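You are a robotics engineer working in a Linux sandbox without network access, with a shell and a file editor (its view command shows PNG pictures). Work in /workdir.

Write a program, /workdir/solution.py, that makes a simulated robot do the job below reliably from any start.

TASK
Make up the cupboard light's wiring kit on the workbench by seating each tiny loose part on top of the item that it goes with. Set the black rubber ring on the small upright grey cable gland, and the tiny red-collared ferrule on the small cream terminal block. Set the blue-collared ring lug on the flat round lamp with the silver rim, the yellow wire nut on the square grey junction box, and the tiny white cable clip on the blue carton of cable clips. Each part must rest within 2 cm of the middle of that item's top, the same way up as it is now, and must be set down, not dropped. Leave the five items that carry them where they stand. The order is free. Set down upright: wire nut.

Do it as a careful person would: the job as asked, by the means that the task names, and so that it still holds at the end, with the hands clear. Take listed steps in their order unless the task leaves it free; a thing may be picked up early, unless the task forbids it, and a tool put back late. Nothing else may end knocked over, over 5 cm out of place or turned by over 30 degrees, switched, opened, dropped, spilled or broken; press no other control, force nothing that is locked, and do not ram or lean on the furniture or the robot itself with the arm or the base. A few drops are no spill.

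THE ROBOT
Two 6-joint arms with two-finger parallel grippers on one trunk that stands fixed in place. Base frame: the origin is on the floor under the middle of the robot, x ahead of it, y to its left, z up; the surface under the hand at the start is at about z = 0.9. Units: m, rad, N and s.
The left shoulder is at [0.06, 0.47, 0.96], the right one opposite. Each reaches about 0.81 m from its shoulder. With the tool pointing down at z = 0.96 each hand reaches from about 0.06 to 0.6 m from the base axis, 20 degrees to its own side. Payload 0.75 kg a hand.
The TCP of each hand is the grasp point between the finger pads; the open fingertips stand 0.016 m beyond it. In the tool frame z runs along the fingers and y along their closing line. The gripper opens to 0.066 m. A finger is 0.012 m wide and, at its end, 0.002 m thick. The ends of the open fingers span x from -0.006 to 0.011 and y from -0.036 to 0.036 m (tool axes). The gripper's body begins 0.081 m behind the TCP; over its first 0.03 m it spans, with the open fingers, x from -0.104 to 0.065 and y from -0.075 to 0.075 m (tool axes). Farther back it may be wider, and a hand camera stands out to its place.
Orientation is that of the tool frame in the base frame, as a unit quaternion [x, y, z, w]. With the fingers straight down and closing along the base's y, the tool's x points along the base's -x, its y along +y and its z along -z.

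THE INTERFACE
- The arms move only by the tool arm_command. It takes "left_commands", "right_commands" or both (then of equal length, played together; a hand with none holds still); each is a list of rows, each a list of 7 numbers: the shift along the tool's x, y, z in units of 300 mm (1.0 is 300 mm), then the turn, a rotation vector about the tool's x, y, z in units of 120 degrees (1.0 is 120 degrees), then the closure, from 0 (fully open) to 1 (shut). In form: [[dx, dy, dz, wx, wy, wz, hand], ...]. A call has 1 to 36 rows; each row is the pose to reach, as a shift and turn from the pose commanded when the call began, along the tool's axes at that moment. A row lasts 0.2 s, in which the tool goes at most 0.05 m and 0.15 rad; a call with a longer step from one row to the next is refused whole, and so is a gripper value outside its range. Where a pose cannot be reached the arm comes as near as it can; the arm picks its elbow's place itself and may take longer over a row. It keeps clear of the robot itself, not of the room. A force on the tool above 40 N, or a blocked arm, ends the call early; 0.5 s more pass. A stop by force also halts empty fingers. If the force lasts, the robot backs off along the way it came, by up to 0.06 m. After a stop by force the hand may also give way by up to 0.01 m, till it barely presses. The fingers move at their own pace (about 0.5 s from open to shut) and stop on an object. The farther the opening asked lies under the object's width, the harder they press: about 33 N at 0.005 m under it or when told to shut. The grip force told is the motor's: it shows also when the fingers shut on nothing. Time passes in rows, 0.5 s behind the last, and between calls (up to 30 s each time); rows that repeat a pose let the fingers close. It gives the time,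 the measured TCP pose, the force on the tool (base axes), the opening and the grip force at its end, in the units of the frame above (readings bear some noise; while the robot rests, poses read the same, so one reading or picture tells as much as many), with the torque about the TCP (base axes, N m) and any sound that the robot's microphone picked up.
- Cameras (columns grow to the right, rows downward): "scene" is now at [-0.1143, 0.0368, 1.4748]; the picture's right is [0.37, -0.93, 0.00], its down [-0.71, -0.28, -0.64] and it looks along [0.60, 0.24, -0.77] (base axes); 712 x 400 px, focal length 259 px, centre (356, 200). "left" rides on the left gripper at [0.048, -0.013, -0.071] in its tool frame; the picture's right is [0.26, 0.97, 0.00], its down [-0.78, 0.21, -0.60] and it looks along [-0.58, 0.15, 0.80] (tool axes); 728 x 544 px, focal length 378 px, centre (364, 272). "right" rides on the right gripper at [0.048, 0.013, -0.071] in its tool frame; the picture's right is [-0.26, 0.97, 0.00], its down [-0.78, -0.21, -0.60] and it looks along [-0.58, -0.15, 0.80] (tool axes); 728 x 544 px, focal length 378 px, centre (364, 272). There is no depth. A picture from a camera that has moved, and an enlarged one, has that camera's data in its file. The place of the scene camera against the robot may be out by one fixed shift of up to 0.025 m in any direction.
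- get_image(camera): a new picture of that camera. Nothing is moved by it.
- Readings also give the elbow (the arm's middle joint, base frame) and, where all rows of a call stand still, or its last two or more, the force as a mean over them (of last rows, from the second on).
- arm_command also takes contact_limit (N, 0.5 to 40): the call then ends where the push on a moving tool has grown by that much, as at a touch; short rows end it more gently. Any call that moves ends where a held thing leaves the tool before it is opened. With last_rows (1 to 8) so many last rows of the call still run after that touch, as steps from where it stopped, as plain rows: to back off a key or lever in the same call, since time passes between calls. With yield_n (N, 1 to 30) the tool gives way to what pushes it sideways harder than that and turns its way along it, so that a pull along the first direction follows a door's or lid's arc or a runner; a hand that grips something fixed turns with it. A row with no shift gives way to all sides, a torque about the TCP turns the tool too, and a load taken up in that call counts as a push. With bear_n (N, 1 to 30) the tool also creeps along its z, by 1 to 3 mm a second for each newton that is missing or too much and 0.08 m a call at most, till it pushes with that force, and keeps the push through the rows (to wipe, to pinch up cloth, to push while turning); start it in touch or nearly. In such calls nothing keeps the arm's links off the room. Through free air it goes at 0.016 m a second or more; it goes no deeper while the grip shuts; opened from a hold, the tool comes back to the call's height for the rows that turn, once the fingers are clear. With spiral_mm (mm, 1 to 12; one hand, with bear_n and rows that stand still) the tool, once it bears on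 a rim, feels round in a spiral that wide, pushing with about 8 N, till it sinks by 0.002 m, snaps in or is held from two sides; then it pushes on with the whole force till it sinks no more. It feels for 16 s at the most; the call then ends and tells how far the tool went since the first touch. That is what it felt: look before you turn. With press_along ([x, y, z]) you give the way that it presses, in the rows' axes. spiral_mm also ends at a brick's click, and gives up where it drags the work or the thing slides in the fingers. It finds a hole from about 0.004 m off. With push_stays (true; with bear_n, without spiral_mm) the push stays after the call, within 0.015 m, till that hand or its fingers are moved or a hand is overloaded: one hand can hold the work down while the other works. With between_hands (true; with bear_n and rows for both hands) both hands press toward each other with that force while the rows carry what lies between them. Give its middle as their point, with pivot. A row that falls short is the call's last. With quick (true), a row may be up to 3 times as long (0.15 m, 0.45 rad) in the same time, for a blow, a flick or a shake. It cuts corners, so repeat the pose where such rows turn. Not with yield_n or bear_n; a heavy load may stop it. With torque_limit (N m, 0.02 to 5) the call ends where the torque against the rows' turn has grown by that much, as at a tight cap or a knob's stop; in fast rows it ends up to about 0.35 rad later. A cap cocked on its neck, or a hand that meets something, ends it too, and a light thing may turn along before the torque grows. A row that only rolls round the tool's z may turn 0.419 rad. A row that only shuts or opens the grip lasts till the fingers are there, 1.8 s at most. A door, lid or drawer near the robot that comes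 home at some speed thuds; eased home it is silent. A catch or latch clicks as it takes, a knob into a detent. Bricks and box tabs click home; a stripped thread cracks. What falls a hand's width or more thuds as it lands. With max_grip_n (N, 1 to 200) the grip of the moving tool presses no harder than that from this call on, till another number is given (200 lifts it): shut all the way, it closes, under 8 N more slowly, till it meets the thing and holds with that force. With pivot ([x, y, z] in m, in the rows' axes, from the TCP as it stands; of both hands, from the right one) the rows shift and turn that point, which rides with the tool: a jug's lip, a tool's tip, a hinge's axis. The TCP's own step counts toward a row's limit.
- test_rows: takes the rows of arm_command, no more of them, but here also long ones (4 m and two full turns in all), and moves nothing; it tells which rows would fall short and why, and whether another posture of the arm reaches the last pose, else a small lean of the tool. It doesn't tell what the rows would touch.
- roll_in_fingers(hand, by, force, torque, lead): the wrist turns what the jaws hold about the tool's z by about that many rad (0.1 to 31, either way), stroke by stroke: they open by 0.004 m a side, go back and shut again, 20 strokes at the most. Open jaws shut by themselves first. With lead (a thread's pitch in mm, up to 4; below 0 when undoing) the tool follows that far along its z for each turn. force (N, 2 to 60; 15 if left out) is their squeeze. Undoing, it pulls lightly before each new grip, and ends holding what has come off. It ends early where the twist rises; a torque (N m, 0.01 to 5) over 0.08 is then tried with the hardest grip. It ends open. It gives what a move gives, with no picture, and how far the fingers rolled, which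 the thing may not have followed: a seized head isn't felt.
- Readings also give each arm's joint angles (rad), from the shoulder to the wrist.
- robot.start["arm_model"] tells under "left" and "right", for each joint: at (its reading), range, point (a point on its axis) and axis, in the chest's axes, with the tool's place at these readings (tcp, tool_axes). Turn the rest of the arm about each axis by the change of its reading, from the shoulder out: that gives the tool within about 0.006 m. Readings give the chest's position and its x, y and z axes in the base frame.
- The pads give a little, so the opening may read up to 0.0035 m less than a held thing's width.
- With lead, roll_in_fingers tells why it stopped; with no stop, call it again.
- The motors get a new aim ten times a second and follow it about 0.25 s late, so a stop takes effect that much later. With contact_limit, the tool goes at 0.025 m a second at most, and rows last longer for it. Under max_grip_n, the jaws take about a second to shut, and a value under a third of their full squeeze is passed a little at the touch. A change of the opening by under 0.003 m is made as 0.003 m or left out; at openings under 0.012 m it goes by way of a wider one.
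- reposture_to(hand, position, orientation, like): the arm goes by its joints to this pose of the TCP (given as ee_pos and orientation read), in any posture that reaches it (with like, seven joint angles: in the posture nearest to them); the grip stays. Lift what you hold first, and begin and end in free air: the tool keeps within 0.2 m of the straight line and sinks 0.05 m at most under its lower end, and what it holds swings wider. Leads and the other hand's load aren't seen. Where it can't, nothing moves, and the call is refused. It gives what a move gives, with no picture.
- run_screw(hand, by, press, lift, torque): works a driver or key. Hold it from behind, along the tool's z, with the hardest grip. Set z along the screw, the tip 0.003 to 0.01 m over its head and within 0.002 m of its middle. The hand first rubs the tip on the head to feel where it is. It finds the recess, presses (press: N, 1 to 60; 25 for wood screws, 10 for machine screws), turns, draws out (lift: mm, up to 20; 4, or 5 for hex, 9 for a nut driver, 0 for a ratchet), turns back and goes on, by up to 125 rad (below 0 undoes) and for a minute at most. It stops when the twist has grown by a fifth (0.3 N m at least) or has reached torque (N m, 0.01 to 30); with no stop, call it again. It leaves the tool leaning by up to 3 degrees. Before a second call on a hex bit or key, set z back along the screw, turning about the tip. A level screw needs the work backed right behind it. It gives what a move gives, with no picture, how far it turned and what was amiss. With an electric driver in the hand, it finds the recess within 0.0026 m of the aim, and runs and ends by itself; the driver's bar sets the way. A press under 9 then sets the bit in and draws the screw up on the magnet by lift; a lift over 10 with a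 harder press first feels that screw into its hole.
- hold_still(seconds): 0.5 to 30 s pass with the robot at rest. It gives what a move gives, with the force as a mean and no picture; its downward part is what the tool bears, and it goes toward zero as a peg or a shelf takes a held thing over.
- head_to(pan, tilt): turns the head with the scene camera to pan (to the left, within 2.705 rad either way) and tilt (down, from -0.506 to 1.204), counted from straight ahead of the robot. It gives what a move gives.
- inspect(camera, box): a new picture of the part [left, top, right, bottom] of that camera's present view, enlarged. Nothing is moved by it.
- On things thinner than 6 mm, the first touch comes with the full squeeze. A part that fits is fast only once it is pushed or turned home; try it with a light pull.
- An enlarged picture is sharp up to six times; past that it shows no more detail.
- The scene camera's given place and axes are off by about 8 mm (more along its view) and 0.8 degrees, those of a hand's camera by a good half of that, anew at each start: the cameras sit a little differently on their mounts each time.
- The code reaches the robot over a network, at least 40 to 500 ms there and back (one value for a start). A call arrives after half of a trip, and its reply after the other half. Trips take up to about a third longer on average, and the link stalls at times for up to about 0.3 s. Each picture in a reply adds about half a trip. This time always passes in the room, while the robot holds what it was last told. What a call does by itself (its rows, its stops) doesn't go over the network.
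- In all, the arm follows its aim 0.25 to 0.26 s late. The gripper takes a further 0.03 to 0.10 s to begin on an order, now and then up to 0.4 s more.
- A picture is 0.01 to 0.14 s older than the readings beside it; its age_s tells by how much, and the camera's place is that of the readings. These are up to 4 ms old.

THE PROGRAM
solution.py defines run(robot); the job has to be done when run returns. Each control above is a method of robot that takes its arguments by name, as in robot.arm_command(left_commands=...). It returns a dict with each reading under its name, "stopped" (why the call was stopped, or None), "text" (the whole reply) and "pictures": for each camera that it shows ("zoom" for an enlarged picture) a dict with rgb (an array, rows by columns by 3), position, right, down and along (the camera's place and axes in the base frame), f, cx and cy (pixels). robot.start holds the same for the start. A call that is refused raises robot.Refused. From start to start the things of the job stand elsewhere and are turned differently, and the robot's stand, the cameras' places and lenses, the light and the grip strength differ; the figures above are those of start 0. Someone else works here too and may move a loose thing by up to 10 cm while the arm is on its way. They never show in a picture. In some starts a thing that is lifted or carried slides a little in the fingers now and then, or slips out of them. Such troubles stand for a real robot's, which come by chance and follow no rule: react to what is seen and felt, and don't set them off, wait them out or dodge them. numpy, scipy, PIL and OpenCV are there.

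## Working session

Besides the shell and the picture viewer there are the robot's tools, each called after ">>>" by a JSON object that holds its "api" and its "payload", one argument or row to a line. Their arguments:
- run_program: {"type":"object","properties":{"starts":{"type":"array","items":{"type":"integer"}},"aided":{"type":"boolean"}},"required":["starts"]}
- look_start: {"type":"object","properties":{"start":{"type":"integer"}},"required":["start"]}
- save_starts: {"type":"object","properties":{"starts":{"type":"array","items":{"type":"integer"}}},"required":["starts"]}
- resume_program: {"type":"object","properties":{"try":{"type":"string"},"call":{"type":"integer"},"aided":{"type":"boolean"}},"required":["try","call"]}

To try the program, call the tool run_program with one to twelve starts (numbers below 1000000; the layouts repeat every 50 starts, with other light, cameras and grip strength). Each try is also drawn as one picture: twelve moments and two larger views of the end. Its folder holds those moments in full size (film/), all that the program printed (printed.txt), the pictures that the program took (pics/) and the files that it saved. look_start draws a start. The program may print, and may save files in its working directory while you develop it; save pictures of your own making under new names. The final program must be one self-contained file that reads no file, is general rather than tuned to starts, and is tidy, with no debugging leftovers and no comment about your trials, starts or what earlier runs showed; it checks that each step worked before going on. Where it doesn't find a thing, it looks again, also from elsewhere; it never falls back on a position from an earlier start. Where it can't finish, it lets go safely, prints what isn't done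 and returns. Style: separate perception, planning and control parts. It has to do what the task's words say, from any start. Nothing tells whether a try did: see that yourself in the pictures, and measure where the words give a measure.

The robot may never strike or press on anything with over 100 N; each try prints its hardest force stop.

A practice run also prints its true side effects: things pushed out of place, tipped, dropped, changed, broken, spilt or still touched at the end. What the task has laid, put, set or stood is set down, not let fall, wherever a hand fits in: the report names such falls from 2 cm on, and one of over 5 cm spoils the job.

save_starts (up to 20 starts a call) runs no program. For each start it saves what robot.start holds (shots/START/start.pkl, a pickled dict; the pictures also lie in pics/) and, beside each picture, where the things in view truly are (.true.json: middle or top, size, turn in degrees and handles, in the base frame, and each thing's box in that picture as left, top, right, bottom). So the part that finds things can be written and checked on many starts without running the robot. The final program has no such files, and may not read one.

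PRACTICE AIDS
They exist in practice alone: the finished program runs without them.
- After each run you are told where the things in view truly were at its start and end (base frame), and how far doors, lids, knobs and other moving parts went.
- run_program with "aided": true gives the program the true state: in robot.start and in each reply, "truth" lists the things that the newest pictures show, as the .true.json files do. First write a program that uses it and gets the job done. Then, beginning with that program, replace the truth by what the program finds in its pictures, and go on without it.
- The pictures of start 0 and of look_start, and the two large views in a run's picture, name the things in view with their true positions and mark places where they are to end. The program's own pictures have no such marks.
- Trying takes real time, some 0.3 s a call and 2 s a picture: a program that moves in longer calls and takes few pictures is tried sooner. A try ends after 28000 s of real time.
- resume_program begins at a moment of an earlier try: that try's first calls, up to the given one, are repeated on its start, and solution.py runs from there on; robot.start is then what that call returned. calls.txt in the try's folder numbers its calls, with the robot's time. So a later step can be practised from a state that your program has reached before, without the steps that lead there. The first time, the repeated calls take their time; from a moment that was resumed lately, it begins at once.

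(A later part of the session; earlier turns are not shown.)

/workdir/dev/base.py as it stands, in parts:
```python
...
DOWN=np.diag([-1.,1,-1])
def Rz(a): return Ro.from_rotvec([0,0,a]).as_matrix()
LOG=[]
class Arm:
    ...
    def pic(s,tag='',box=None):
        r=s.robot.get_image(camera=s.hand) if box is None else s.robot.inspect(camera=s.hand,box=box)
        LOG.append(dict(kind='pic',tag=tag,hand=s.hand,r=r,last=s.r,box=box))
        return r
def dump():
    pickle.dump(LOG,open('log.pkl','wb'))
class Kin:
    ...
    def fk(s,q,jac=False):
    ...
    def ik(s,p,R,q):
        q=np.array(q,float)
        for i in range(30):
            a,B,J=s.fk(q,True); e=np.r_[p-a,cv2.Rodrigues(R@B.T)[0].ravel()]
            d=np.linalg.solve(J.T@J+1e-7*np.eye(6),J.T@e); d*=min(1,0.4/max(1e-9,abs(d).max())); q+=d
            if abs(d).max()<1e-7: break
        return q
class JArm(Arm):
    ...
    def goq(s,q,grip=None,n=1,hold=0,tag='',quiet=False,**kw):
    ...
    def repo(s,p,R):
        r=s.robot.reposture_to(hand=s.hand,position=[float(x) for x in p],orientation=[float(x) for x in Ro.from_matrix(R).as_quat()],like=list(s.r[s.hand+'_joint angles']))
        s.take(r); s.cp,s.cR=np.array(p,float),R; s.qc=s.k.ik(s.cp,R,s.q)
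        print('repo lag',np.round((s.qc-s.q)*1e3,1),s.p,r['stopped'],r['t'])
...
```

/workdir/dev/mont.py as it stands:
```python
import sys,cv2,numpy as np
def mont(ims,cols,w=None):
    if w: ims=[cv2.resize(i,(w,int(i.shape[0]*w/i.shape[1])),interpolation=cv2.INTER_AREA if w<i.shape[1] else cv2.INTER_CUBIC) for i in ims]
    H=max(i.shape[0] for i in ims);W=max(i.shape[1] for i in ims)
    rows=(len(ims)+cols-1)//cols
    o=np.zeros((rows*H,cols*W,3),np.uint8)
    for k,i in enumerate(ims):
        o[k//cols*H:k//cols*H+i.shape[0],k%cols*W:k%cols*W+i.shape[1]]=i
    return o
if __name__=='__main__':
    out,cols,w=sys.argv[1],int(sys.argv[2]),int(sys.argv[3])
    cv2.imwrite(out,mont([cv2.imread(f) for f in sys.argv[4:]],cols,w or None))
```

```bash
cd /workdir; head -110 runs/003_start5/printed.txt | sed 's/  */ /g' | cut -c1-170
```

```text
repo lag [ -4.8 -24.8 1.8 0.1 -3.5 -7.2] [ 0.3529 -0.4484 1.0933] None 1.9
repo lag [-2.5 -1.4 -0.5 -2.1 -4.2 -4. ] [0.3783 0.1495 1.0192] None 3.4
still lag [-0.6 -1.1 -4.3 -2.1 -0.2 -1.2] dq [-1.9 -0.3 3.8 -0. -4. -2.8] p [0.3789 0.1501 1.0182] [-0.5, 0.2, 5.5] 4.5
still lag [-0.7 -2.6 -3.7 -1.6 -1.6 -1.3] dq [ 0.1 1.5 -0.6 -0.5 1.4 0.1] p [0.3789 0.1502 1.0177] [-2.0, -0.3, 4.1] 6.2
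still lag [ 0.4 -3.7 -4.1 -1.6 -1.1 -0.2] dq [-1.1 1.1 0.4 -0. -0.5 -1.1] p [0.3793 0.1505 1.0171] [-1.8, 0.6, 3.5] 8.8
still lag [ 0.5 -3.4 -6.9 -1.9 0.5 -0. ] dq [-0.2 -0.3 2.8 0.4 -1.6 -0.2] p [0.3791 0.1507 1.0164] [-5.2, 4.7, 0.2] 13.3
still lag [ 0.2 -7. -5.2 -0.4 0.5 -0.4] dq [ 0.4 3.6 -1.7 -1.5 -0. 0.4] p [0.3796 0.1504 1.0153] [-3.9, 3.0, 0.8] 21.9
j0 10 lag [ 2.6 -6.9 -5.9 0.9 1.7 -1.4] dq [ 7.6 -0.1 0.8 -1.3 -1.2 1. ] p [0.3774 0.1481 1.0151] [-5.7, 6.1, -1.9] None 22.6
j0 20 lag [ 1.8 -6.9 -6. 3.3 1.4 -2.3] dq [10.8 -0. 0.1 -2.4 0.4 0.9] p [0.3742 0.1451 1.0151] [-3.8, 5.2, -1.8] None 23.4
j0 30 lag [ 1.9 -8.3 -3.6 1.9 -3.5 -3.6] dq [ 9.9 1.4 -2.4 1.3 4.9 1.4] p [0.3705 0.1421 1.0152] [-12.0, 12.8, -6.0] None 24.2
j0 40 lag [ 1.6 -5.7 -7.5 1.8 2. -3. ] dq [10.3 -2.6 3.9 0.1 -5.5 -0.6] p [0.3672 0.1388 1.0152] [-2.5, 3.7, 2.1] None 25.1
j0 50 lag [ 3.9 -7. -6.5 1.8 -1.9 -3.2] dq [ 7.8 1.3 -1. -0.1 3.9 0.2] p [0.3643 0.1368 1.0149] [-9.3, 11.0, -4.8] None 25.8
j0 60 lag [ 3.7 -6.8 -6. 1.7 1.8 -1.6] dq [10.2 -0.2 -0.4 0.1 -3.6 -1.6] p [0.3614 0.1331 1.0151] [3.0, -3.1, 6.0] None 26.6
j0 50 lag [-1.5 -7.9 -5.2 0.3 -1. 2.2] dq [-4.8 1. -0.9 1.4 2.7 -3.8] p [0.3626 0.1346 1.0149] [-8.4, 8.5, -4.1] None 27.4
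j0 40 lag [-4.7 -8.3 -4.8 2.3 -1.3 3. ] dq [-6.8 0.5 -0.4 -2. 0.3 -0.7] p [0.3652 0.1369 1.0148] [-8.6, 8.2, -3.5] None 28.2
j0 30 lag [-3.3 -7.6 -7.2 1.8 2.2 2.9] dq [-11.3 -0.7 2.4 0.5 -3.5 0. ] p [0.369 0.1402 1.0144] [4.0, -4.9, 6.2] None 28.9
j0 20 lag [-2.4 -8.5 -7.6 2.5 -2.6 2.9] dq [-10.9 0.9 0.4 -0.7 4.8 -0. ] p [0.372 0.1444 1.0139] [-12.6, 12.8, -6.9] None 29.7
j0 10 lag [-2.6 -9.2 -6.2 0.2 -3.8 3.3] dq [-9.8 0.7 -1.3 2.3 1.2 -0.4] p [0.3749 0.1471 1.014 ] [1.7, -1.2, 3.6] None 30.5
j0 0 lag [-3.4 -9.4 -7. 0.3 -2.8 2.6] dq [-9.2 0.2 0.7 -0. -0.9 0.7] p [0.3779 0.15 1.0137] [-3.4, 2.0, 1.0] None 31.3
j0 -10 lag [-1.9 -8.9 -6.9 -0.2 -2. 2.8] dq [-11.5 -0.4 -0. 0.5 -0.8 -0.1] p [0.3816 0.1535 1.0139] [-4.7, 4.5, -0.6] None 32.0
j0 -20 lag [-2.5 -9.1 -6.9 -0.2 -1.8 1.8] dq [-9.4 0.2 0. -0. -0.2 1. ] p [0.3846 0.1565 1.0138] [-8.1, 6.7, -2.3] None 32.8
j0 -30 lag [-1.9 -8.8 -7.4 -0.1 -0.6 3.3] dq [-10.6 -0.3 0.5 -0.1 -1.2 -1.5] p [0.388 0.1599 1.0138] [-7.9, 6.3, -1.6] None 33.6
j0 -40 lag [-2.5 -9.3 -6.3 -0.1 -1.2 3.3] dq [-9.4 0.5 -1.1 -0. 0.6 0. ] p [0.391 0.1629 1.0139] [-5.0, 2.9, 1.1] None 34.4
j0 -50 lag [-3.3 -9.7 -6.1 -0.1 -1.1 2.6] dq [-9.2 0.4 -0.3 -0. -0.1 0.7] p [0.3939 0.1659 1.0138] [-5.2, 3.1, 0.1] None 35.1
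j0 -60 lag [ -3. -10.1 -5.5 0. -1.3 3.5] dq [-10.3 0.4 -0.6 -0.1 0.2 -0.9] p [0.3971 0.1693 1.0138] [-4.7, 2.9, 0.2] None 35.9
j0 -50 lag [ 4. -10.1 -6.1 -0. -0.6 0.5] dq [ 3. 0. 0.7 0. -0.7 3. ] p [0.3962 0.1683 1.0136] [0.2, 1.3, 3.0] None 36.7
j0 -40 lag [ 4.2 -10.6 -4.8 -0.1 -1.5 1.5] dq [ 9.9 0.5 -1.4 0. 0.9 -1. ] p [0.3933 0.1649 1.0138] [-2.4, 2.0, 1.3] None 37.5
j0 -30 lag [ 5.7 -10.1 -6.9 -0.1 0.1 1.6] dq [ 8.4 -0.5 2.1 0. -1.6 -0. ] p [0.3906 0.1622 1.0134] [-1.2, 0.5, 2.3] None 38.3
j0 -20 lag [ 5.7 -11.1 -4. -0.1 -1.8 1.4] dq [10. 1. -2.9 0. 1.9 0.1] p [0.3877 0.1587 1.0138] [-2.7, 3.7, 0.2] None 39.0
j0 -10 lag [ 5.7 -10.2 -6.6 -0.2 -0. 1. ] dq [10. -0.8 2.6 0. -1.8 0.4] p [0.3844 0.1556 1.0134] [-6.2, 7.4, -2.4] None 39.8
j0 0 lag [ 4.3 -9.7 -7.1 0.1 1.8 -0. ] dq [11.4 -0.6 0.5 -0.3 -1.9 1. ] p [0.381 0.1518 1.0135] [1.7, -0.7, 4.1] None 40.6
still lag [ 2.3 -12. -4.6 0.1 -0.3 0.3] dq [ 2. 2.3 -2.5 0. 2.2 -0.3] p [0.3805 0.151 1.0132] [-0.1, 0.1, 1.9] 44.1
j1 10 lag [ 1.5 -3.2 -3.7 1.7 -1.3 -0.6] dq [ 0.8 1.3 -0.9 -1.5 1. 0.8] p [0.3805 0.1509 1.0129] [-5.8, 6.1, -0.8] None 44.9
j1 20 lag [ 1.4 -4.9 -5.7 -0.8 1.1 -0.6] dq [ 0. 11.7 2. 2.5 -2.4 0. ] p [0.3806 0.1501 1.007 ] [-8.3, 8.3, -2.4] None 45.7
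j1 30 lag [ 1.8 -6.4 -4. -0.9 -0.5 -0.2] dq [-0.3 11.5 -1.7 0.1 1.6 -0.3] p [0.3811 0.1498 1.0023] [-12.1, 13.1, -6.1] None 46.5
j1 40 lag [ 1.5 -6.9 -4.9 -0.6 0.9 -1.4] dq [ 0.3 10.4 0.9 -0.3 -1.3 1.2] p [0.3814 0.1494 0.9973] [-11.3, 12.6, -5.1] None 47.2
j1 50 lag [ 1.3 -5.7 -4.2 0.3 -0.4 -1.7] dq [ 0.2 8.8 -0.7 -0.9 1.2 0.2] p [0.3816 0.1493 0.9935] [-10.6, 12.7, -4.5] None 48.0
j1 60 lag [ 1.2 -6.1 -3.9 -0.2 -3.1 -1.8] dq [ 0.1 10.4 -0.3 0.5 2.7 0.1] p [0.3814 0.1493 0.9889] [-13.0, 12.6, -5.4] None 48.8
j1 50 lag [ 1.2 -17.5 -1.1 -0.2 -5. -1.8] dq [ 0. 1.4 -2.8 0. 1.9 0. ] p [0.3816 0.1491 0.9891] [-11.3, 11.6, -6.9] None 49.6
j1 40 lag [ 1.4 -27.7 -0.1 -1.1 -5.8 -0.6] dq [-0.3 0.2 -1. 0.9 0.8 -1.2] p [0.3816 0.149 0.9893] [-2.3, 3.9, -3.9] None 50.4
j1 30 lag [ 1.1 -36.5 -1.6 -0.8 -3.6 -0.9] dq [ 0.3 -1.2 1.5 -0.4 -2.2 0.3] p [0.3816 0.1489 0.9894] [2.9, -3.8, -3.0] None 51.1
j1 20 lag [ 1.4 -46.9 -0.3 0.3 -5.5 -0.6] dq [-0.3 0.4 -1.3 -1. 1.9 -0.3] p [0.3818 0.1492 0.9896] [12.0, -11.8, 1.1] None 51.9
j1 10 lag [ 0.7 -48.9 -0.1 1.8 -5.1 -1.3] dq [ 0.7 -8. -0.2 -1.6 -0.3 0.7] p [0.3817 0.1493 0.9933] [8.6, -7.8, -1.9] None 52.7
j1 0 lag [ 0.3 -49.8 -1.3 -0.4 -4.7 -2.2] dq [ 0.4 -9.1 1.1 2.2 -0.4 0.9] p [0.3809 0.1492 0.9971] [6.5, -6.8, -5.3] None 53.5
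j1 -10 lag [ 0.5 -50.9 2. 1.6 -6.9 -2. ] dq [-0.2 -8.9 -3.3 -2. 2.2 -0.2] p [0.3812 0.1496 1.0021] [7.2, -7.3, -3.3] None 54.2
j1 -20 lag [ 0.6 -49. -1. -0.2 -3.5 -2. ] dq [ -0. -11.9 3. 1.8 -3.3 -0.1] p [0.3806 0.1497 1.0066] [8.9, -8.2, -2.8] None 55.0
j1 -30 lag [ -0.6 -46.9 -0.9 2.2 -3.8 -3.2] dq [ 1.2 -12.1 -0. -2.4 0.2 1.2] p [0.3801 0.1501 1.0121] [11.9, -10.1, 0.4] None 55.8
j1 -40 lag [ 0. -46.5 -2.6 -0.4 -3.1 -2.5] dq [ -0.7 -10.4 1.7 2.6 -0.7 -0.7] p [0.3794 0.1505 1.0163] [10.7, -10.9, 0.3] None 56.5
j1 -50 lag [ -0.9 -51.3 -1. 0.2 -3.2 -3.4] dq [ 0.9 -5.1 -1.6 -0.6 0.2 0.9] p [0.3792 0.1503 1.0191] [3.8, -4.8, -5.7] None 57.3
j1 -60 lag [ -0.5 -50.4 -0.4 2.2 -4.7 -3. ] dq [ -0.4 -10.9 -0.6 -2. 1.5 -0.3] p [0.379 0.1513 1.0242] [4.8, -4.4, -5.4] None 58.1
j1 -50 lag [ -0.4 -39.6 -2.4 1.7 0.7 -3. ] dq [-0.1 -0.8 1.9 0.5 -5.4 -0.1] p [0.3794 0.1508 1.024 ] [3.8, -3.1, -4.0] None 58.9
j1 -40 lag [ -0.1 -29.9 -0.9 1.3 -3.4 -2.6] dq [-0.3 0.3 -1.5 0.4 4.1 -0.3] p [0.3791 0.1512 1.0243] [-0.5, 0.4, -3.9] None 59.6
j1 -30 lag [ -0.3 -19.4 -1.3 1.3 -2.5 -2.8] dq [ 0.2 -0.5 0.4 -0. -0.9 0.2] p [0.3791 0.1511 1.0244] [-10.3, 10.0, -7.3] None 60.4
j1 -20 lag [-0.6 -9.8 0. 1.7 -1.4 -3.1] dq [ 0.3 0.4 -1.3 -0.4 -1.1 0.3] p [0.3794 0.1507 1.0246] [-9.5, 9.5, -4.6] None 61.4
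j1 -10 lag [-0.1 -9.9 0.1 0.2 -4.3 -2.6] dq [-0.5 10. -0.1 1.5 2.9 -0.5] p [0.3794 0.1506 1.0201] [-13.8, 12.9, -6.4] None 62.1
j1 0 lag [-0.7 -3.8 3. 0.2 -2.8 -3.2] dq [ 0.6 3.9 -2.9 0. -1.5 0.6] p [0.38 0.1496 1.0192] [-1.3, 0.6, 4.0] None 62.9
still lag [-0.1 -5.7 1.9 0.2 -0.8 -2.6] dq [-0.6 1.9 1.1 -0. -2. -0.6] p [0.3804 0.1496 1.018 ] [-1.9, 2.3, 4.5] 66.5
j2 10 lag [-0.5 -9.3 7.7 0.5 -2.4 -2.1] dq [ 0.4 3.6 4.2 -0.3 1.6 -0.5] p [0.3796 0.1502 1.0151] [1.4, -1.6, 4.1] None 67.2
j2 20 lag [-0.5 -8.8 2.7 -0.4 -0.7 -3. ] dq [-0.1 -0.5 14.9 0.9 -1.7 0.8] p [0.3775 0.1521 1.0109] [-2.5, 0.8, 2.4] None 68.0
j2 30 lag [-0.1 -9.4 10.2 -0.2 -1.3 -2.6] dq [-0.4 0.6 2.5 -0.2 0.6 -0.4] p [0.3772 0.1527 1.0099] [1.9, -1.2, 4.8] None 68.8
j2 40 lag [-0.6 -9.7 8.4 2. -1. -3.1] dq [ 0.5 0.3 11.8 -2.2 -0.3 0.6] p [0.3756 0.1546 1.0063] [1.8, -0.8, 5.8] None 69.6
j2 50 lag [ -0.3 -10. 4.9 1.1 -1.5 -2.9] dq [-0.2 0.3 13.4 0.9 0.5 -0.3] p [0.3734 0.1567 1.0023] [1.0, -0.8, 3.8] None 70.3
j2 60 lag [-1.2 -9. 8.2 2.2 -0.9 -2.7] dq [ 0.8 -1. 6.7 -1.1 -0.6 -0.1] p [0.3723 0.1576 1.0008] [2.4, -2.0, 5.4] None 71.1
j2 50 lag [ -0.8 -10.1 -4.3 2.4 -1.5 -2.3] dq [-0.4 1.1 2.5 -0.2 0.6 -0.4] p [0.372 0.1582 0.9996] [-5.7, 4.2, 0.1] None 71.9
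j2 40 lag [ -1.1 -10.1 -11.8 -0.5 -2.2 -2.6] dq [ 0.3 0. -2.5 2.9 0.7 0.2] p [0.3718 0.1574 1.0003] [-9.4, 9.9, -4.7] None 72.7
j2 30 lag [ -1.1 -10.5 -5.6 -1.5 -2.9 -2.5] dq [ -0. 0.4 -16.3 1.1 0.7 -0. ] p [0.3741 0.1548 1.0048] [-10.8, 11.9, -5.2] None 73.4
j2 20 lag [ -1.2 -10.3 -11.1 1.6 -1.4 -2.7] dq [ 0.1 -0.2 -4.5 -3.2 -1.5 0.2] p [0.3754 0.1543 1.0062] [-9.6, 10.1, -5.5] None 74.2
j2 10 lag [-1. -9.9 -9.1 1.6 0.3 -2.5] dq [ -0.2 -0.4 -12. 0.1 -1.7 -0.2] p [0.3775 0.1523 1.0099] [-10.6, 10.3, -5.3] None 75.0
j2 0 lag [ -1.3 -11.5 -6.1 -1.7 -2.2 -2.8] dq [ 0.3 1.6 -13. 3.2 2.5 0.3] p [0.3786 0.1501 1.013 ] [-11.2, 12.0, -6.8] None 75.8
j2 -10 lag [ -0.6 -11.8 -13.5 -2.2 -1.1 -1.2] dq [-0.7 0.4 -2.6 0.5 -1.1 -1.6] p [0.3793 0.1497 1.0136] [-8.0, 7.4, -2.5] None 76.6
j2 -20 lag [ -0.9 -11.7 -13. -2.1 -1.4 -2.4] dq [ 0.3 -0.2 -10.5 -0.1 0.3 1.3] p [0.3807 0.1481 1.0168] [-12.1, 10.3, -6.4] None 77.4
j2 -30 lag [ -0.8 -11.5 -12.9 -2. -0.8 -2.3] dq [ -0.1 -0.1 -10.1 -0.1 -0.6 -0.1] p [0.3823 0.1466 1.0199] [-10.7, 9.6, -7.2] None 78.2
j2 -40 lag [ -1. -11.8 -12.8 -2.3 -1.1 -1.6] dq [ 0.2 0.3 -10. 0.3 0.3 -0.8] p [0.3836 0.1451 1.0228] [-11.4, 11.2, -6.5] None 78.9
j2 -50 lag [ -0.6 -11.8 -14.4 -1.7 -1.1 -2.2] dq [-0.3 -0. -8.5 -0.6 -0. 0.6] p [0.385 0.1441 1.0254] [-10.4, 9.8, -5.7] None 79.7
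j2 -60 lag [ -1.1 -11.6 -9.3 -1.8 -1.2 -2.6] dq [ 0.4 -0.2 -15. 0. 0.1 0.4] p [0.3869 0.1419 1.0301] [-12.2, 10.4, -8.2] None 80.5
j2 -50 lag [ -1.5 -11.1 0.1 0.6 -0.4 -3. ] dq [ 0.4 -0.4 0.6 -2.3 -0.8 0.4] p [0.3871 0.1421 1.0301] [2.4, -3.2, 4.3] None 81.2
j2 -40 lag [ -1.2 -12.4 8.4 0.4 -3.2 -3.7] dq [-0.2 1.3 1.6 0.2 2.8 0.8] p [0.3866 0.1427 1.029 ] [1.7, -2.9, 4.1] None 82.0
j2 -30 lag [ -1.1 -13. 0.6 0. -2.8 -3.6] dq [-0.1 0.6 17.8 0.4 -0.4 -0.1] p [0.3842 0.1451 1.0233] [5.2, -5.6, 7.4] None 82.8
j2 -20 lag [ 0.3 -12.9 0.2 -1.6 -0.1 -1.3] dq [-1.3 -0.1 10.4 1.6 -2.8 -2.3] p [0.3833 0.1464 1.0202] [2.7, -4.7, 4.4] None 83.6
j2 -10 lag [ 0.7 -11. 5.7 -0.1 -0.3 0.1] dq [-0.4 -1.9 4.5 -1.5 0.2 -1.4] p [0.3829 0.1475 1.0197] [-2.3, 1.2, 1.4] None 84.4
j2 0 lag [ 1.1 -12.2 1. -0.4 -1. 0.5] dq [-0.4 1.1 14.7 0.3 0.7 -0.5] p [0.3808 0.1498 1.0148] [3.7, -4.5, 5.2] None 85.1
still lag [ 0.9 -12.3 -2.5 0.1 -0.2 -1.1] dq [ 0.2 0.1 3.5 -0.5 -0.8 1.7] p [0.3804 0.1502 1.0137] [2.4, -2.6, 4.2] 88.7
j3 10 lag [ 1. -12.7 -3.3 3.5 1.2 -0.9] dq [-0.1 0.4 0.7 6.7 -1.4 -0.2] p [0.3796 0.1492 1.0133] [1.1, -0.4, 2.7] None 89.5
j3 20 lag [ 1.6 -12.5 -3.9 5.5 0.9 -0.3] dq [-0.5 -0.2 0.7 8. 0.3 -0.7] p [0.3785 0.1484 1.0132] [4.4, -3.8, 5.1] None 90.2
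j3 30 lag [ 0.7 -13. -3.3 7.5 0. -1.5] dq [ 0.8 0.5 -0.7 8. 0.8 1.2] p [0.3771 0.147 1.0132] [4.4, -3.6, 4.6] None 91.0
j3 40 lag [ 0.6 -13. -4.1 9. 0.6 -2.5] dq [ 0.2 -0. 0.9 8.5 -0.5 1. ] p [0.3758 0.1458 1.013 ] [-4.3, 5.0, -2.6] None 91.8
j3 50 lag [ 0.7 -13.6 -3.1 6.2 -0.3 -2.1] dq [-0.2 0.6 -1. 12.8 0.9 -0.3] p [0.3741 0.144 1.0131] [-4.2, 5.8, -1.8] None 92.6
j3 60 lag [ 0.1 -13.8 -2.4 7.7 -1.1 -2.7] dq [ 0.6 0.2 -0.7 8.5 0.8 0.6] p [0.3727 0.1426 1.0133] [-4.7, 4.3, -1.7] None 93.3
j3 50 lag [ 0.6 -13.5 -2.9 -4.2 -0.5 -2.1] dq [-0.5 -0.3 0.5 1.9 -0.6 -0.6] p [0.3726 0.1425 1.0133] [-3.4, 1.7, -1.3] None 94.1
j3 40 lag [ 0.2 -12.8 -4.3 -4.3 0.1 -2.7] dq [ 0.4 -0.7 1.4 -9.9 -0.6 0.6] p [0.3737 0.1439 1.0131] [0.5, 0.5, 1.2] None 94.9
j3 30 lag [ 0.8 -13.6 -3.3 -6.2 -0.8 -2.1] dq [-0.7 0.7 -1. -8.1 0.9 -0.5] p [0.3751 0.1452 1.013 ] [0.2, -1.0, 1.4] None 95.7
j3 20 lag [ 0.5 -12.9 -5. -1. -0.6 -2.6] dq [ 0.3 -0.6 1.7 -15.2 -0.2 0.5] p [0.3769 0.1475 1.0127] [1.0, 0.2, 2.0] None 96.5
j3 10 lag [ 0.8 -13.5 -4.7 -2. -0. -1.6] dq [-0.3 0.6 -0.3 -9. -0.5 -1.1] p [0.3784 0.1487 1.0125] [0.1, -0.8, 2.2] None 97.3
j3 0 lag [ 0.4 -14. -4.3 -3.5 -0.6 -2. ] dq [ 0.3 0.5 -0.4 -8.6 0.6 0.5] p [0.3795 0.1498 1.0124] [1.0, -0.8, 1.6] None 98.1
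j3 -10 lag [ 0.5 -13.5 -4. -3.1 -1.4 -2.1] dq [ -0.1 -0.5 -0.2 -10.4 0.8 0. ] p [0.3809 0.1514 1.0127] [1.0, -0.1, 1.6] None 98.8
j3 -20 lag [ 0.8 -13.5 -4. -4.1 -1. -0.9] dq [-0.3 0. 0. -9. -0.3 -1.1] p [0.3823 0.1527 1.0127] [-2.2, 2.4, -2.1] None 99.6
j3 -30 lag [ 1. -14.3 -4. -7.4 -0.5 0.1] dq [-0.2 0.7 -0. -6.7 -0.5 -1. ] p [0.3834 0.1536 1.0124] [-2.5, 2.6, -1.3] None 100.4
j3 -40 lag [ -0. -14.2 -4. -3.8 -0.5 -1.1] dq [ 1. -0.1 0. -13.6 -0. 1.2] p [0.385 0.1552 1.0125] [-7.2, 7.9, -3.6] None 101.2
j3 -50 lag [ 0.7 -13.6 -4.2 -3.4 -1.6 -0.5] dq [ -0.7 -0.6 0.2 -10.5 1.1 -0.6] p [0.3865 0.1571 1.0128] [-8.7, 8.0, -5.1] None 102.0
j3 -60 lag [ 0.9 -13.4 -4.5 -5.4 -1.3 -0.4] dq [-0.2 -0.2 0.3 -8. -0.4 -0.1] p [0.3877 0.1583 1.0129] [-4.4, 5.3, -2.2] None 102.7
j3 -50 lag [ 0.9 -13.4 -4.8 4.6 -0.9 -0.4] dq [-0. 0. 0.3 -0. -0.3 0. ] p [0.3877 0.1583 1.0128] [0.6, -0.6, 2.8] None 103.5
j3 -40 lag [ 0.4 -16.2 -0.9 3.8 -2.9 -0.7] dq [ 0.6 2.8 -3.9 10.8 2. 0.3] p [0.3864 0.1562 1.0126] [2.0, -1.9, 3.0] None 104.3
j3 -30 lag [ 1.1 -15.6 -2.2 2.9 -2.1 -0.8] dq [-0.7 -0.6 1.2 10.9 -0.8 0.1] p [0.385 0.155 1.0124] [0.6, 0.3, 1.3] None 105.0
j3 -20 lag [ 0.8 -14.5 -4. 4.7 1.1 -0.1] dq [ 0.3 -1.1 1.8 8.2 -3.3 -0.7] p [0.3839 0.1536 1.0123] [-5.0, 5.3, -2.5] None 105.8
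j3 -10 lag [ -0.5 -14.2 -3.7 6.3 0.2 -2.3] dq [ 1.3 -0.3 -0.3 8.5 0.9 2.1] p [0.3822 0.1521 1.0125] [-4.9, 5.4, -2.3] None 106.6
j3 0 lag [ 0.3 -15.4 -1.5 5.4 -1.7 -1.4] dq [-0.7 1.2 -2.2 10.9 1.9 -0.9] p [0.381 0.1507 1.0126] [-8.1, 7.3, -3.8] None 107.4
still lag [ 0.4 -15.9 -0.3 3.1 -2.4 -2.2] dq [-0.1 0.5 -1.2 2.3 0.7 0.8] p [0.3808 0.1503 1.0127] [-4.3, 4.4, -2.1] 110.9
j4 10 lag [ -0. -15. -2.5 1.8 4.5 -2.5] dq [ 0.4 -1. 2.2 1.3 3.1 0.4] p [0.3797 0.1508 1.0125] [-2.8, 1.0, -0.4] None 111.7
j4 20 lag [ -0.2 -16.1 -1.6 0.2 7.6 -2.7] dq [ 0.2 1.1 -0.9 1.6 6.8 0.2] p [0.3786 0.1513 1.0123] [4.3, -3.4, 2.6] None 112.5
j4 30 lag [ 0.4 -15.8 -3.1 0.2 3.7 -2.2] dq [-0.6 -0.3 1.5 -0.1 13.9 -0.6] p [0.3766 0.1537 1.0121] [-0.4, 0.8, -1.1] None 113.3
```

```bash
cd /workdir; cat >> dev/base.py <<'E'
def Ry(a): return Ro.from_rotvec([0,a,0]).as_matrix()
SH={'left':np.array([0.06,0.47]),'right':np.array([0.06,-0.47])}
def orient(hand,p,yaw=0.,lean=0.):
    d=np.array(p[:2])-SH[hand]; az=np.arctan2(d[1],d[0])
    return Rz(az)@Ry(-lean)@Rz(yaw)@DOWN
class CArm(JArm):
    def __init__(s,robot,hand):
        super().__init__(robot,hand)
        s.mid=np.array([0,-15,-2,0,0,0])*1e-3; s.half=np.array([3.5,20,9,5,5,4])*1e-3
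        s.repo(s.p+[0,0,0.01],s.R)
    def step(s,qt,grip=None,tag='',quiet=True,n=1):
        d=qt-s.q; sg=np.where(abs(d)>0.002,np.sign(d),0)
        q0=s.q.copy()
        qc=np.where(sg!=0,qt+s.mid+sg*s.half,s.qc)
        s.goq(qc,grip=grip,tag=tag,quiet=quiet,n=n)
        mv=(s.q-q0)*sg
        lag=s.qc-s.q; e=lag-(s.mid+sg*s.half)
        big=abs(d)>0.15
        s.mid+=np.where(sg!=0,np.where(big,0.8,0.4)*e,0)
        s.half+=np.where((sg!=0)&~big,0.2*e*sg,0); s.half=np.maximum(s.half,0.002)
        LOG[-1].update(qt=qt,q0=q0)
    def to(s,p,R,tol=0.001,tries=6,grip=None,tag=''):
        qt=s.k.ik(np.array(p),R,s.q); a,_=s.k.fk(qt)
        if np.linalg.norm(a-p)>1e-4 or qt[2]<0.15 or (qt<s.k.rng[:,0]).any() or (qt>s.k.rng[:,1]).any(): print(tag,'unreachable',qt); return False
        es=[]
        while abs(qt-s.q).max()>2.5: s.step((qt+s.q)/2,grip)
        for i in range(tries):
            s.step(qt,grip,tag); e=s.p-p; es.append(np.round(e*1e3,1).tolist())
            if np.linalg.norm(e)<tol: break
        print(tag,es,'mid',np.round(s.mid*1e3),'half',np.round(s.half*1e3))
        return True
    def look(s,name=None,tag='',zoom=None):
        r=s.pic(tag)
        if name:
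            b=[t['box'] for t in r['truth'] if t['name']==name and 'box' in t]
            if b:
                b=np.array(b[0],float); c=(b[:2]+b[2:])/2; w=max(121.4,(b[2]-b[0])*1.25,(b[3]-b[1])*1.25*728/544); w=min(w,700); h=w*544/728
                c=np.clip(c,[w/2,h/2],[728-w/2,544-h/2])
                s.pic(tag+':'+name,[int(c[0]-w/2),int(c[1]-h/2),int(c[0]+w/2),int(c[1]+h/2)])
E
cat dev/base.py > solution.py; cat >> solution.py <<'E'
def run(robot):
    LOG.append(dict(kind='start',r=robot.start))
    T={t['name']:t for t in robot.start['truth']}
    L,Rr=CArm(robot,'left'),CArm(robot,'right')
    park={'left':[0.3,0.55,1.12],'right':[0.3,-0.55,1.12]}
    Rr.to(park['right'],orient('right',park['right']),tol=0.01)
    for arm,names in ((L,['cable clip box','six millimetre cable clip','cable gland','grommet','three way terminal strip','wire ferrule']),(Rr,['cupboard downlight','ring lug','wire nut','surface junction box'])):
        for n in names:
            if n not in T: continue
            c=np.array(T[n]['centre']); top=T[n]['foot_top_z'][1]
            for yaw,lean,z in ((0,20,1.06),(0,20,1.0),(-75,10,1.0),(75,10,1.0),(140,15,1.01)):
                z=max(z,top+0.08)
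                R=orient(arm.hand,c,np.radians(yaw),np.radians(lean))
                d=R@np.array([-0.3,0,1.]); p=np.array([c[0],c[1],top])+d*(z-top)/d[2]
                if arm.to(p,R,tol=0.0012,tries=4,tag=f'{n} {yaw}'): arm.look(n,f'{yaw}')
            arm.to(arm.p+[0,0,0.03],orient(arm.hand,arm.p,0,0.35),tol=0.02)
        arm.to(park[arm.hand],orient(arm.hand,park[arm.hand]),tol=0.01)
    r=robot.get_image(camera='scene'); LOG.append(dict(kind='pic',tag='scene',hand='scene',r=r,box=None))
    dump()
E
```

```text
(no output)
```

>>> {"api": "run_program", "payload": {
  "starts": [5],
  "aided": true
}}

```text
start 5: the program ran to its end; ended at 334 s after 222 calls; force stops 0; side effects: none; picture: runs/004_start5/film.png
truly, at the start (base frame, m): wire nut middle [0.309, -0.233, 0.911], turned -161.0 degrees; surface junction box middle [0.453, -0.221, 0.92], turned 115.0 degrees; ring lug middle [0.372, -0.202, 0.903], turned -50.0 degrees; cupboard downlight middle [0.446, -0.08, 0.906], turned -124.0 degrees; wire ferrule middle [0.271, 0.048, 0.903], turned 180.0 degrees; three way terminal strip middle [0.364, 0.071, 0.907], turned 35.0 degrees; grommet middle [0.295, 0.146, 0.903], turned 167.0 degrees; cable gland middle [0.433, 0.099, 0.915], turned -174.0 degrees; six millimetre cable clip middle [0.31, 0.3, 0.904], turned 63.0 degrees; cable clip box middle [0.439, 0.261, 0.927], turned -131.0 degrees; hinge plate screw middle [0.637, -0.132, 0.928], turned to 0.0 degrees (shut 0.0, open 1080.0); front panel dowel middle [0.584, 0.272, 0.931], slid to 0.0 (shut 0.0, open 0.01); misplaced screw middle [0.669, 0.079, 0.917], turned to 1080.0 degrees (shut 0.0, open 1080.0)
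truly, at the end (base frame, m): wire nut middle [0.309, -0.233, 0.911], turned -161.0 degrees; surface junction box middle [0.453, -0.221, 0.92], turned 115.0 degrees; cupboard downlight middle [0.446, -0.08, 0.906], turned -124.0 degrees; wire ferrule middle [0.271, 0.048, 0.903], turned 180.0 degrees; three way terminal strip middle [0.364, 0.071, 0.907], turned 35.0 degrees; grommet middle [0.295, 0.146, 0.903], turned 167.0 degrees; cable gland middle [0.433, 0.099, 0.915], turned -174.0 degrees; six millimetre cable clip middle [0.31, 0.3, 0.904], turned 63.0 degrees; cable clip box middle [0.439, 0.261, 0.927], turned -131.0 degrees; moisture meter middle [0.377, 0.701, 0.913], turned -78.0 degrees; press-in hinge middle [0.364, -0.753, 0.912], turned -10.0 degrees; distance meter middle [0.37, 0.79, 0.914], turned -96.0 degrees; glue block middle [0.59, -0.62, 0.915], turned -76.0 degrees; plinth strip middle [0.6, -0.42, 0.908], turned -88.0 degrees; press-in hinge middle [0.334, -0.904, 0.912], turned 6.0 degrees; oak worktop offcut middle [0.64, 0.49, 0.914], turned -88.0 degrees
truly, parts that move: hinge plate screw turns from 0 (shut) to 1080 (open) degrees: 0 at the start, 0 to 0 on the way, 0 at the end; front panel dowel slides from 0 (shut) to 10 (open) mm: 0 at the start, 0 to 0 on the way, 0 at the end; misplaced screw turns from 0 (shut) to 1080 (open) degrees: 1080 at the start, 1080 to 1080 on the way, 1080 at the end; middle panel dowel slides from 0 (shut) to 10 (open) mm: 0 at the start, 0 to 0 on the way, 0 at the end; front runner screw turns from 0 (shut) to 1080 (open) degrees: 0 at the start, 0 to 0 on the way, 0 at the end; front runner screw thread slides from 0 (shut) to 9 (open) mm: 0 at the start, 0 to 0 on the way, 0 at the end;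 back runner screw turns from 0 (shut) to 1080 (open) degrees: 0 at the start, 0 to 0 on the way, 0 at the end; back runner screw thread slides from 0 (shut) to 9 (open) mm: 0 at the start, 0 to 0 on the way, 0 at the end
  0. -27.  -1.   1.  -3.   3.] half [ 3. 21.  9.  3.  3.  4.]
 [[-1.4, -0.5, -1.3]] mid [ -1. -25.  -6.   2.  -1.   3.] half [ 2. 20.  6.  3.  2.  4.]
ring lug 0 [[-0.8, -1.5, 7.1], [1.3, 0.4, -4.5], [-0.1, 0.5, 0.0]] mid [  2. -14.  -5.  -2.  -1.   1.] half [ 2. 17.  6.  2.  3.  4.]
ring lug 0 [[0.4, 1.5, 0.1], [0.0, 1.2, 2.3], [-0.2, 0.3, -1.3], [-0.4, -0.4, -2.1]] mid [  1. -17.  -4.  -2.  -2.  -0.] half [ 3. 16.  8.  2.  3.  4.]
ring lug -75 [[0.8, -1.5, -1.0], [-0.4, 0.4, -0.2]] mid [  1. -17.  -6.  -1.  -1.   5.] half [ 3. 16.  7.  2.  3.  4.]
ring lug 75 [[0.6, 0.0, -0.4]] mid [  1. -17.  -6.  -1.  -1.  -1.] half [ 3. 16.  7.  2.  3.  4.]
ring lug 140 [[-0.4, 0.5, 0.1]] mid [  1. -17.  -6.  -0.  -1.   1.] half [ 3. 16.  7.  3.  3.  4.]
 [[-0.3, 1.3, 0.1]] mid [ -1. -16.  -5.   1.   0.   0.] half [ 2. 16.  7.  2.  2.  4.]
wire nut 0 [[-0.4, 1.0, 3.4], [-1.8, -0.7, -2.5], [-1.3, -0.7, -3.4], [-1.4, -1.5, 1.5]] mid [-6. -6. -8.  2.  1. -3.] half [ 4. 14.  7.  2.  3.  5.]
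wire nut 0 [[-0.0, -2.8, 0.7], [-0.2, -1.0, -3.2], [0.4, 0.4, -1.1], [1.2, -0.2, 1.0]] mid [ 1. -6. -8. -2. -6.  2.] half [ 2. 14.  7.  2.  3.  2.]
wire nut -75 [[1.7, 0.5, -2.7], [1.2, 0.2, -0.3], [0.8, 0.8, 0.1]] mid [  2. -16.  -7.  -1.  -1.   6.] half [ 3. 15.  7.  2.  3.  2.]
wire nut 75 [[0.4, 0.3, 0.2]] mid [ -0. -17.  -6.   1.  -1.  -8.] half [ 4. 14.  7.  3.  3.  2.]
wire nut 140 [[-0.7, 1.0, 1.2], [0.3, 0.6, 1.0]] mid [ -1. -14.  -6.   2.  -1.  -2.] half [ 3. 14.  7.  2.  3.  3.]
 [[-1.3, 0.1, 0.3]] mid [ -2. -12.  -7.   1.  -1.   4.] half [ 3. 13.  8.  2.  3.  3.]
surface junction box 0 [[0.5, -0.5, -0.7]] mid [ -1. -12.  -9.   1.  -0.   2.] half [ 3. 13.  8.  2.  3.  2.]
surface junction box 0 [[0.1, -1.8, 1.2], [1.0, -1.1, -2.4], [0.2, -0.4, -2.4], [-0.1, -0.3, -2.1]] mid [  2. -14. -11.   1.  -0.   3.] half [ 4. 14.  9.  2.  4.  4.]
surface junction box -75 [[0.2, 1.4, -0.1], [-0.8, -0.2, -2.4], [0.6, -0.8, -2.5], [1.6, -0.6, -0.7]] mid [  0. -22.  -7.   2.  -1.   1.] half [ 3. 16.  9.  2.  4.  5.]
surface junction box 75 [[-1.6, -1.0, 0.3], [0.6, -1.2, -0.3], [0.6, -0.5, -0.3]] mid [  2. -20.  -9.  -0.  -1.   7.] half [ 4. 17.  8.  2.  3.  5.]
surface junction box 140 [[0.8, 0.4, -1.1], [-0.7, 0.8, -0.6], [0.1, -1.1, 1.7], [0.5, -1.6, 2.4]] mid [  2. -18. -10.  -0.   1.   3.] half [ 3. 18.  8.  2.  3.  4.]
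 [[0.0, 2.7, 0.6]] mid [  0. -20.  -6.   0.  -1.   3.] half [ 2. 19.  6.  2.  4.  4.]
 [[-1.5, 0.2, 5.1]] mid [-1. -7. -4.  0.  3.  3.] half [ 2. 19.  6.  2.  4.  4.]
```

```bash
cd /workdir; grep -c unreach runs/004_start5/printed.txt; cat > dev/a2.py <<'E'
from base import *
from mont import mont
L=pickle.load(open('../runs/004_start5/log.pkl','rb'))
Z=[e for e in L if e['kind']=='pic' and e['box']]
by={}
for e in Z: by.setdefault(e['tag'].split(':')[1],[]).append(e)
ims=[]
for n,v in by.items():
    print(n,[ (e['tag'].split(':')[0],round(e['r']['pictures']['zoom']['f'])) for e in v])
    row=[e['r']['pictures']['zoom']['rgb'][...,::-1] for e in v][1:5]
    row+=[np.zeros_like(row[0])]*(4-len(row)); ims+=row
cv2.imwrite('/tmp/m1.png',mont(ims[:20],4,440)); cv2.imwrite('/tmp/m2.png',mont(ims[20:],4,440))
E
cd dev; python3 a2.py
```

```text
0Traceback (most recent call last):
  File "/workdir/dev/a2.py", line 12, in <module>
    cv2.imwrite('/tmp/m1.png',mont(ims[:20],4,440)); cv2.imwrite('/tmp/m2.png',mont(ims[20:],4,440))
                              ~~~~^^^^^^^^^^^^^^^^
  File "/workdir/dev/mont.py", line 4, in mont
    H=max(i.shape[0] for i in ims);W=max(i.shape[1] for i in ims)
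ValueError: max() iterable argument is empty
```

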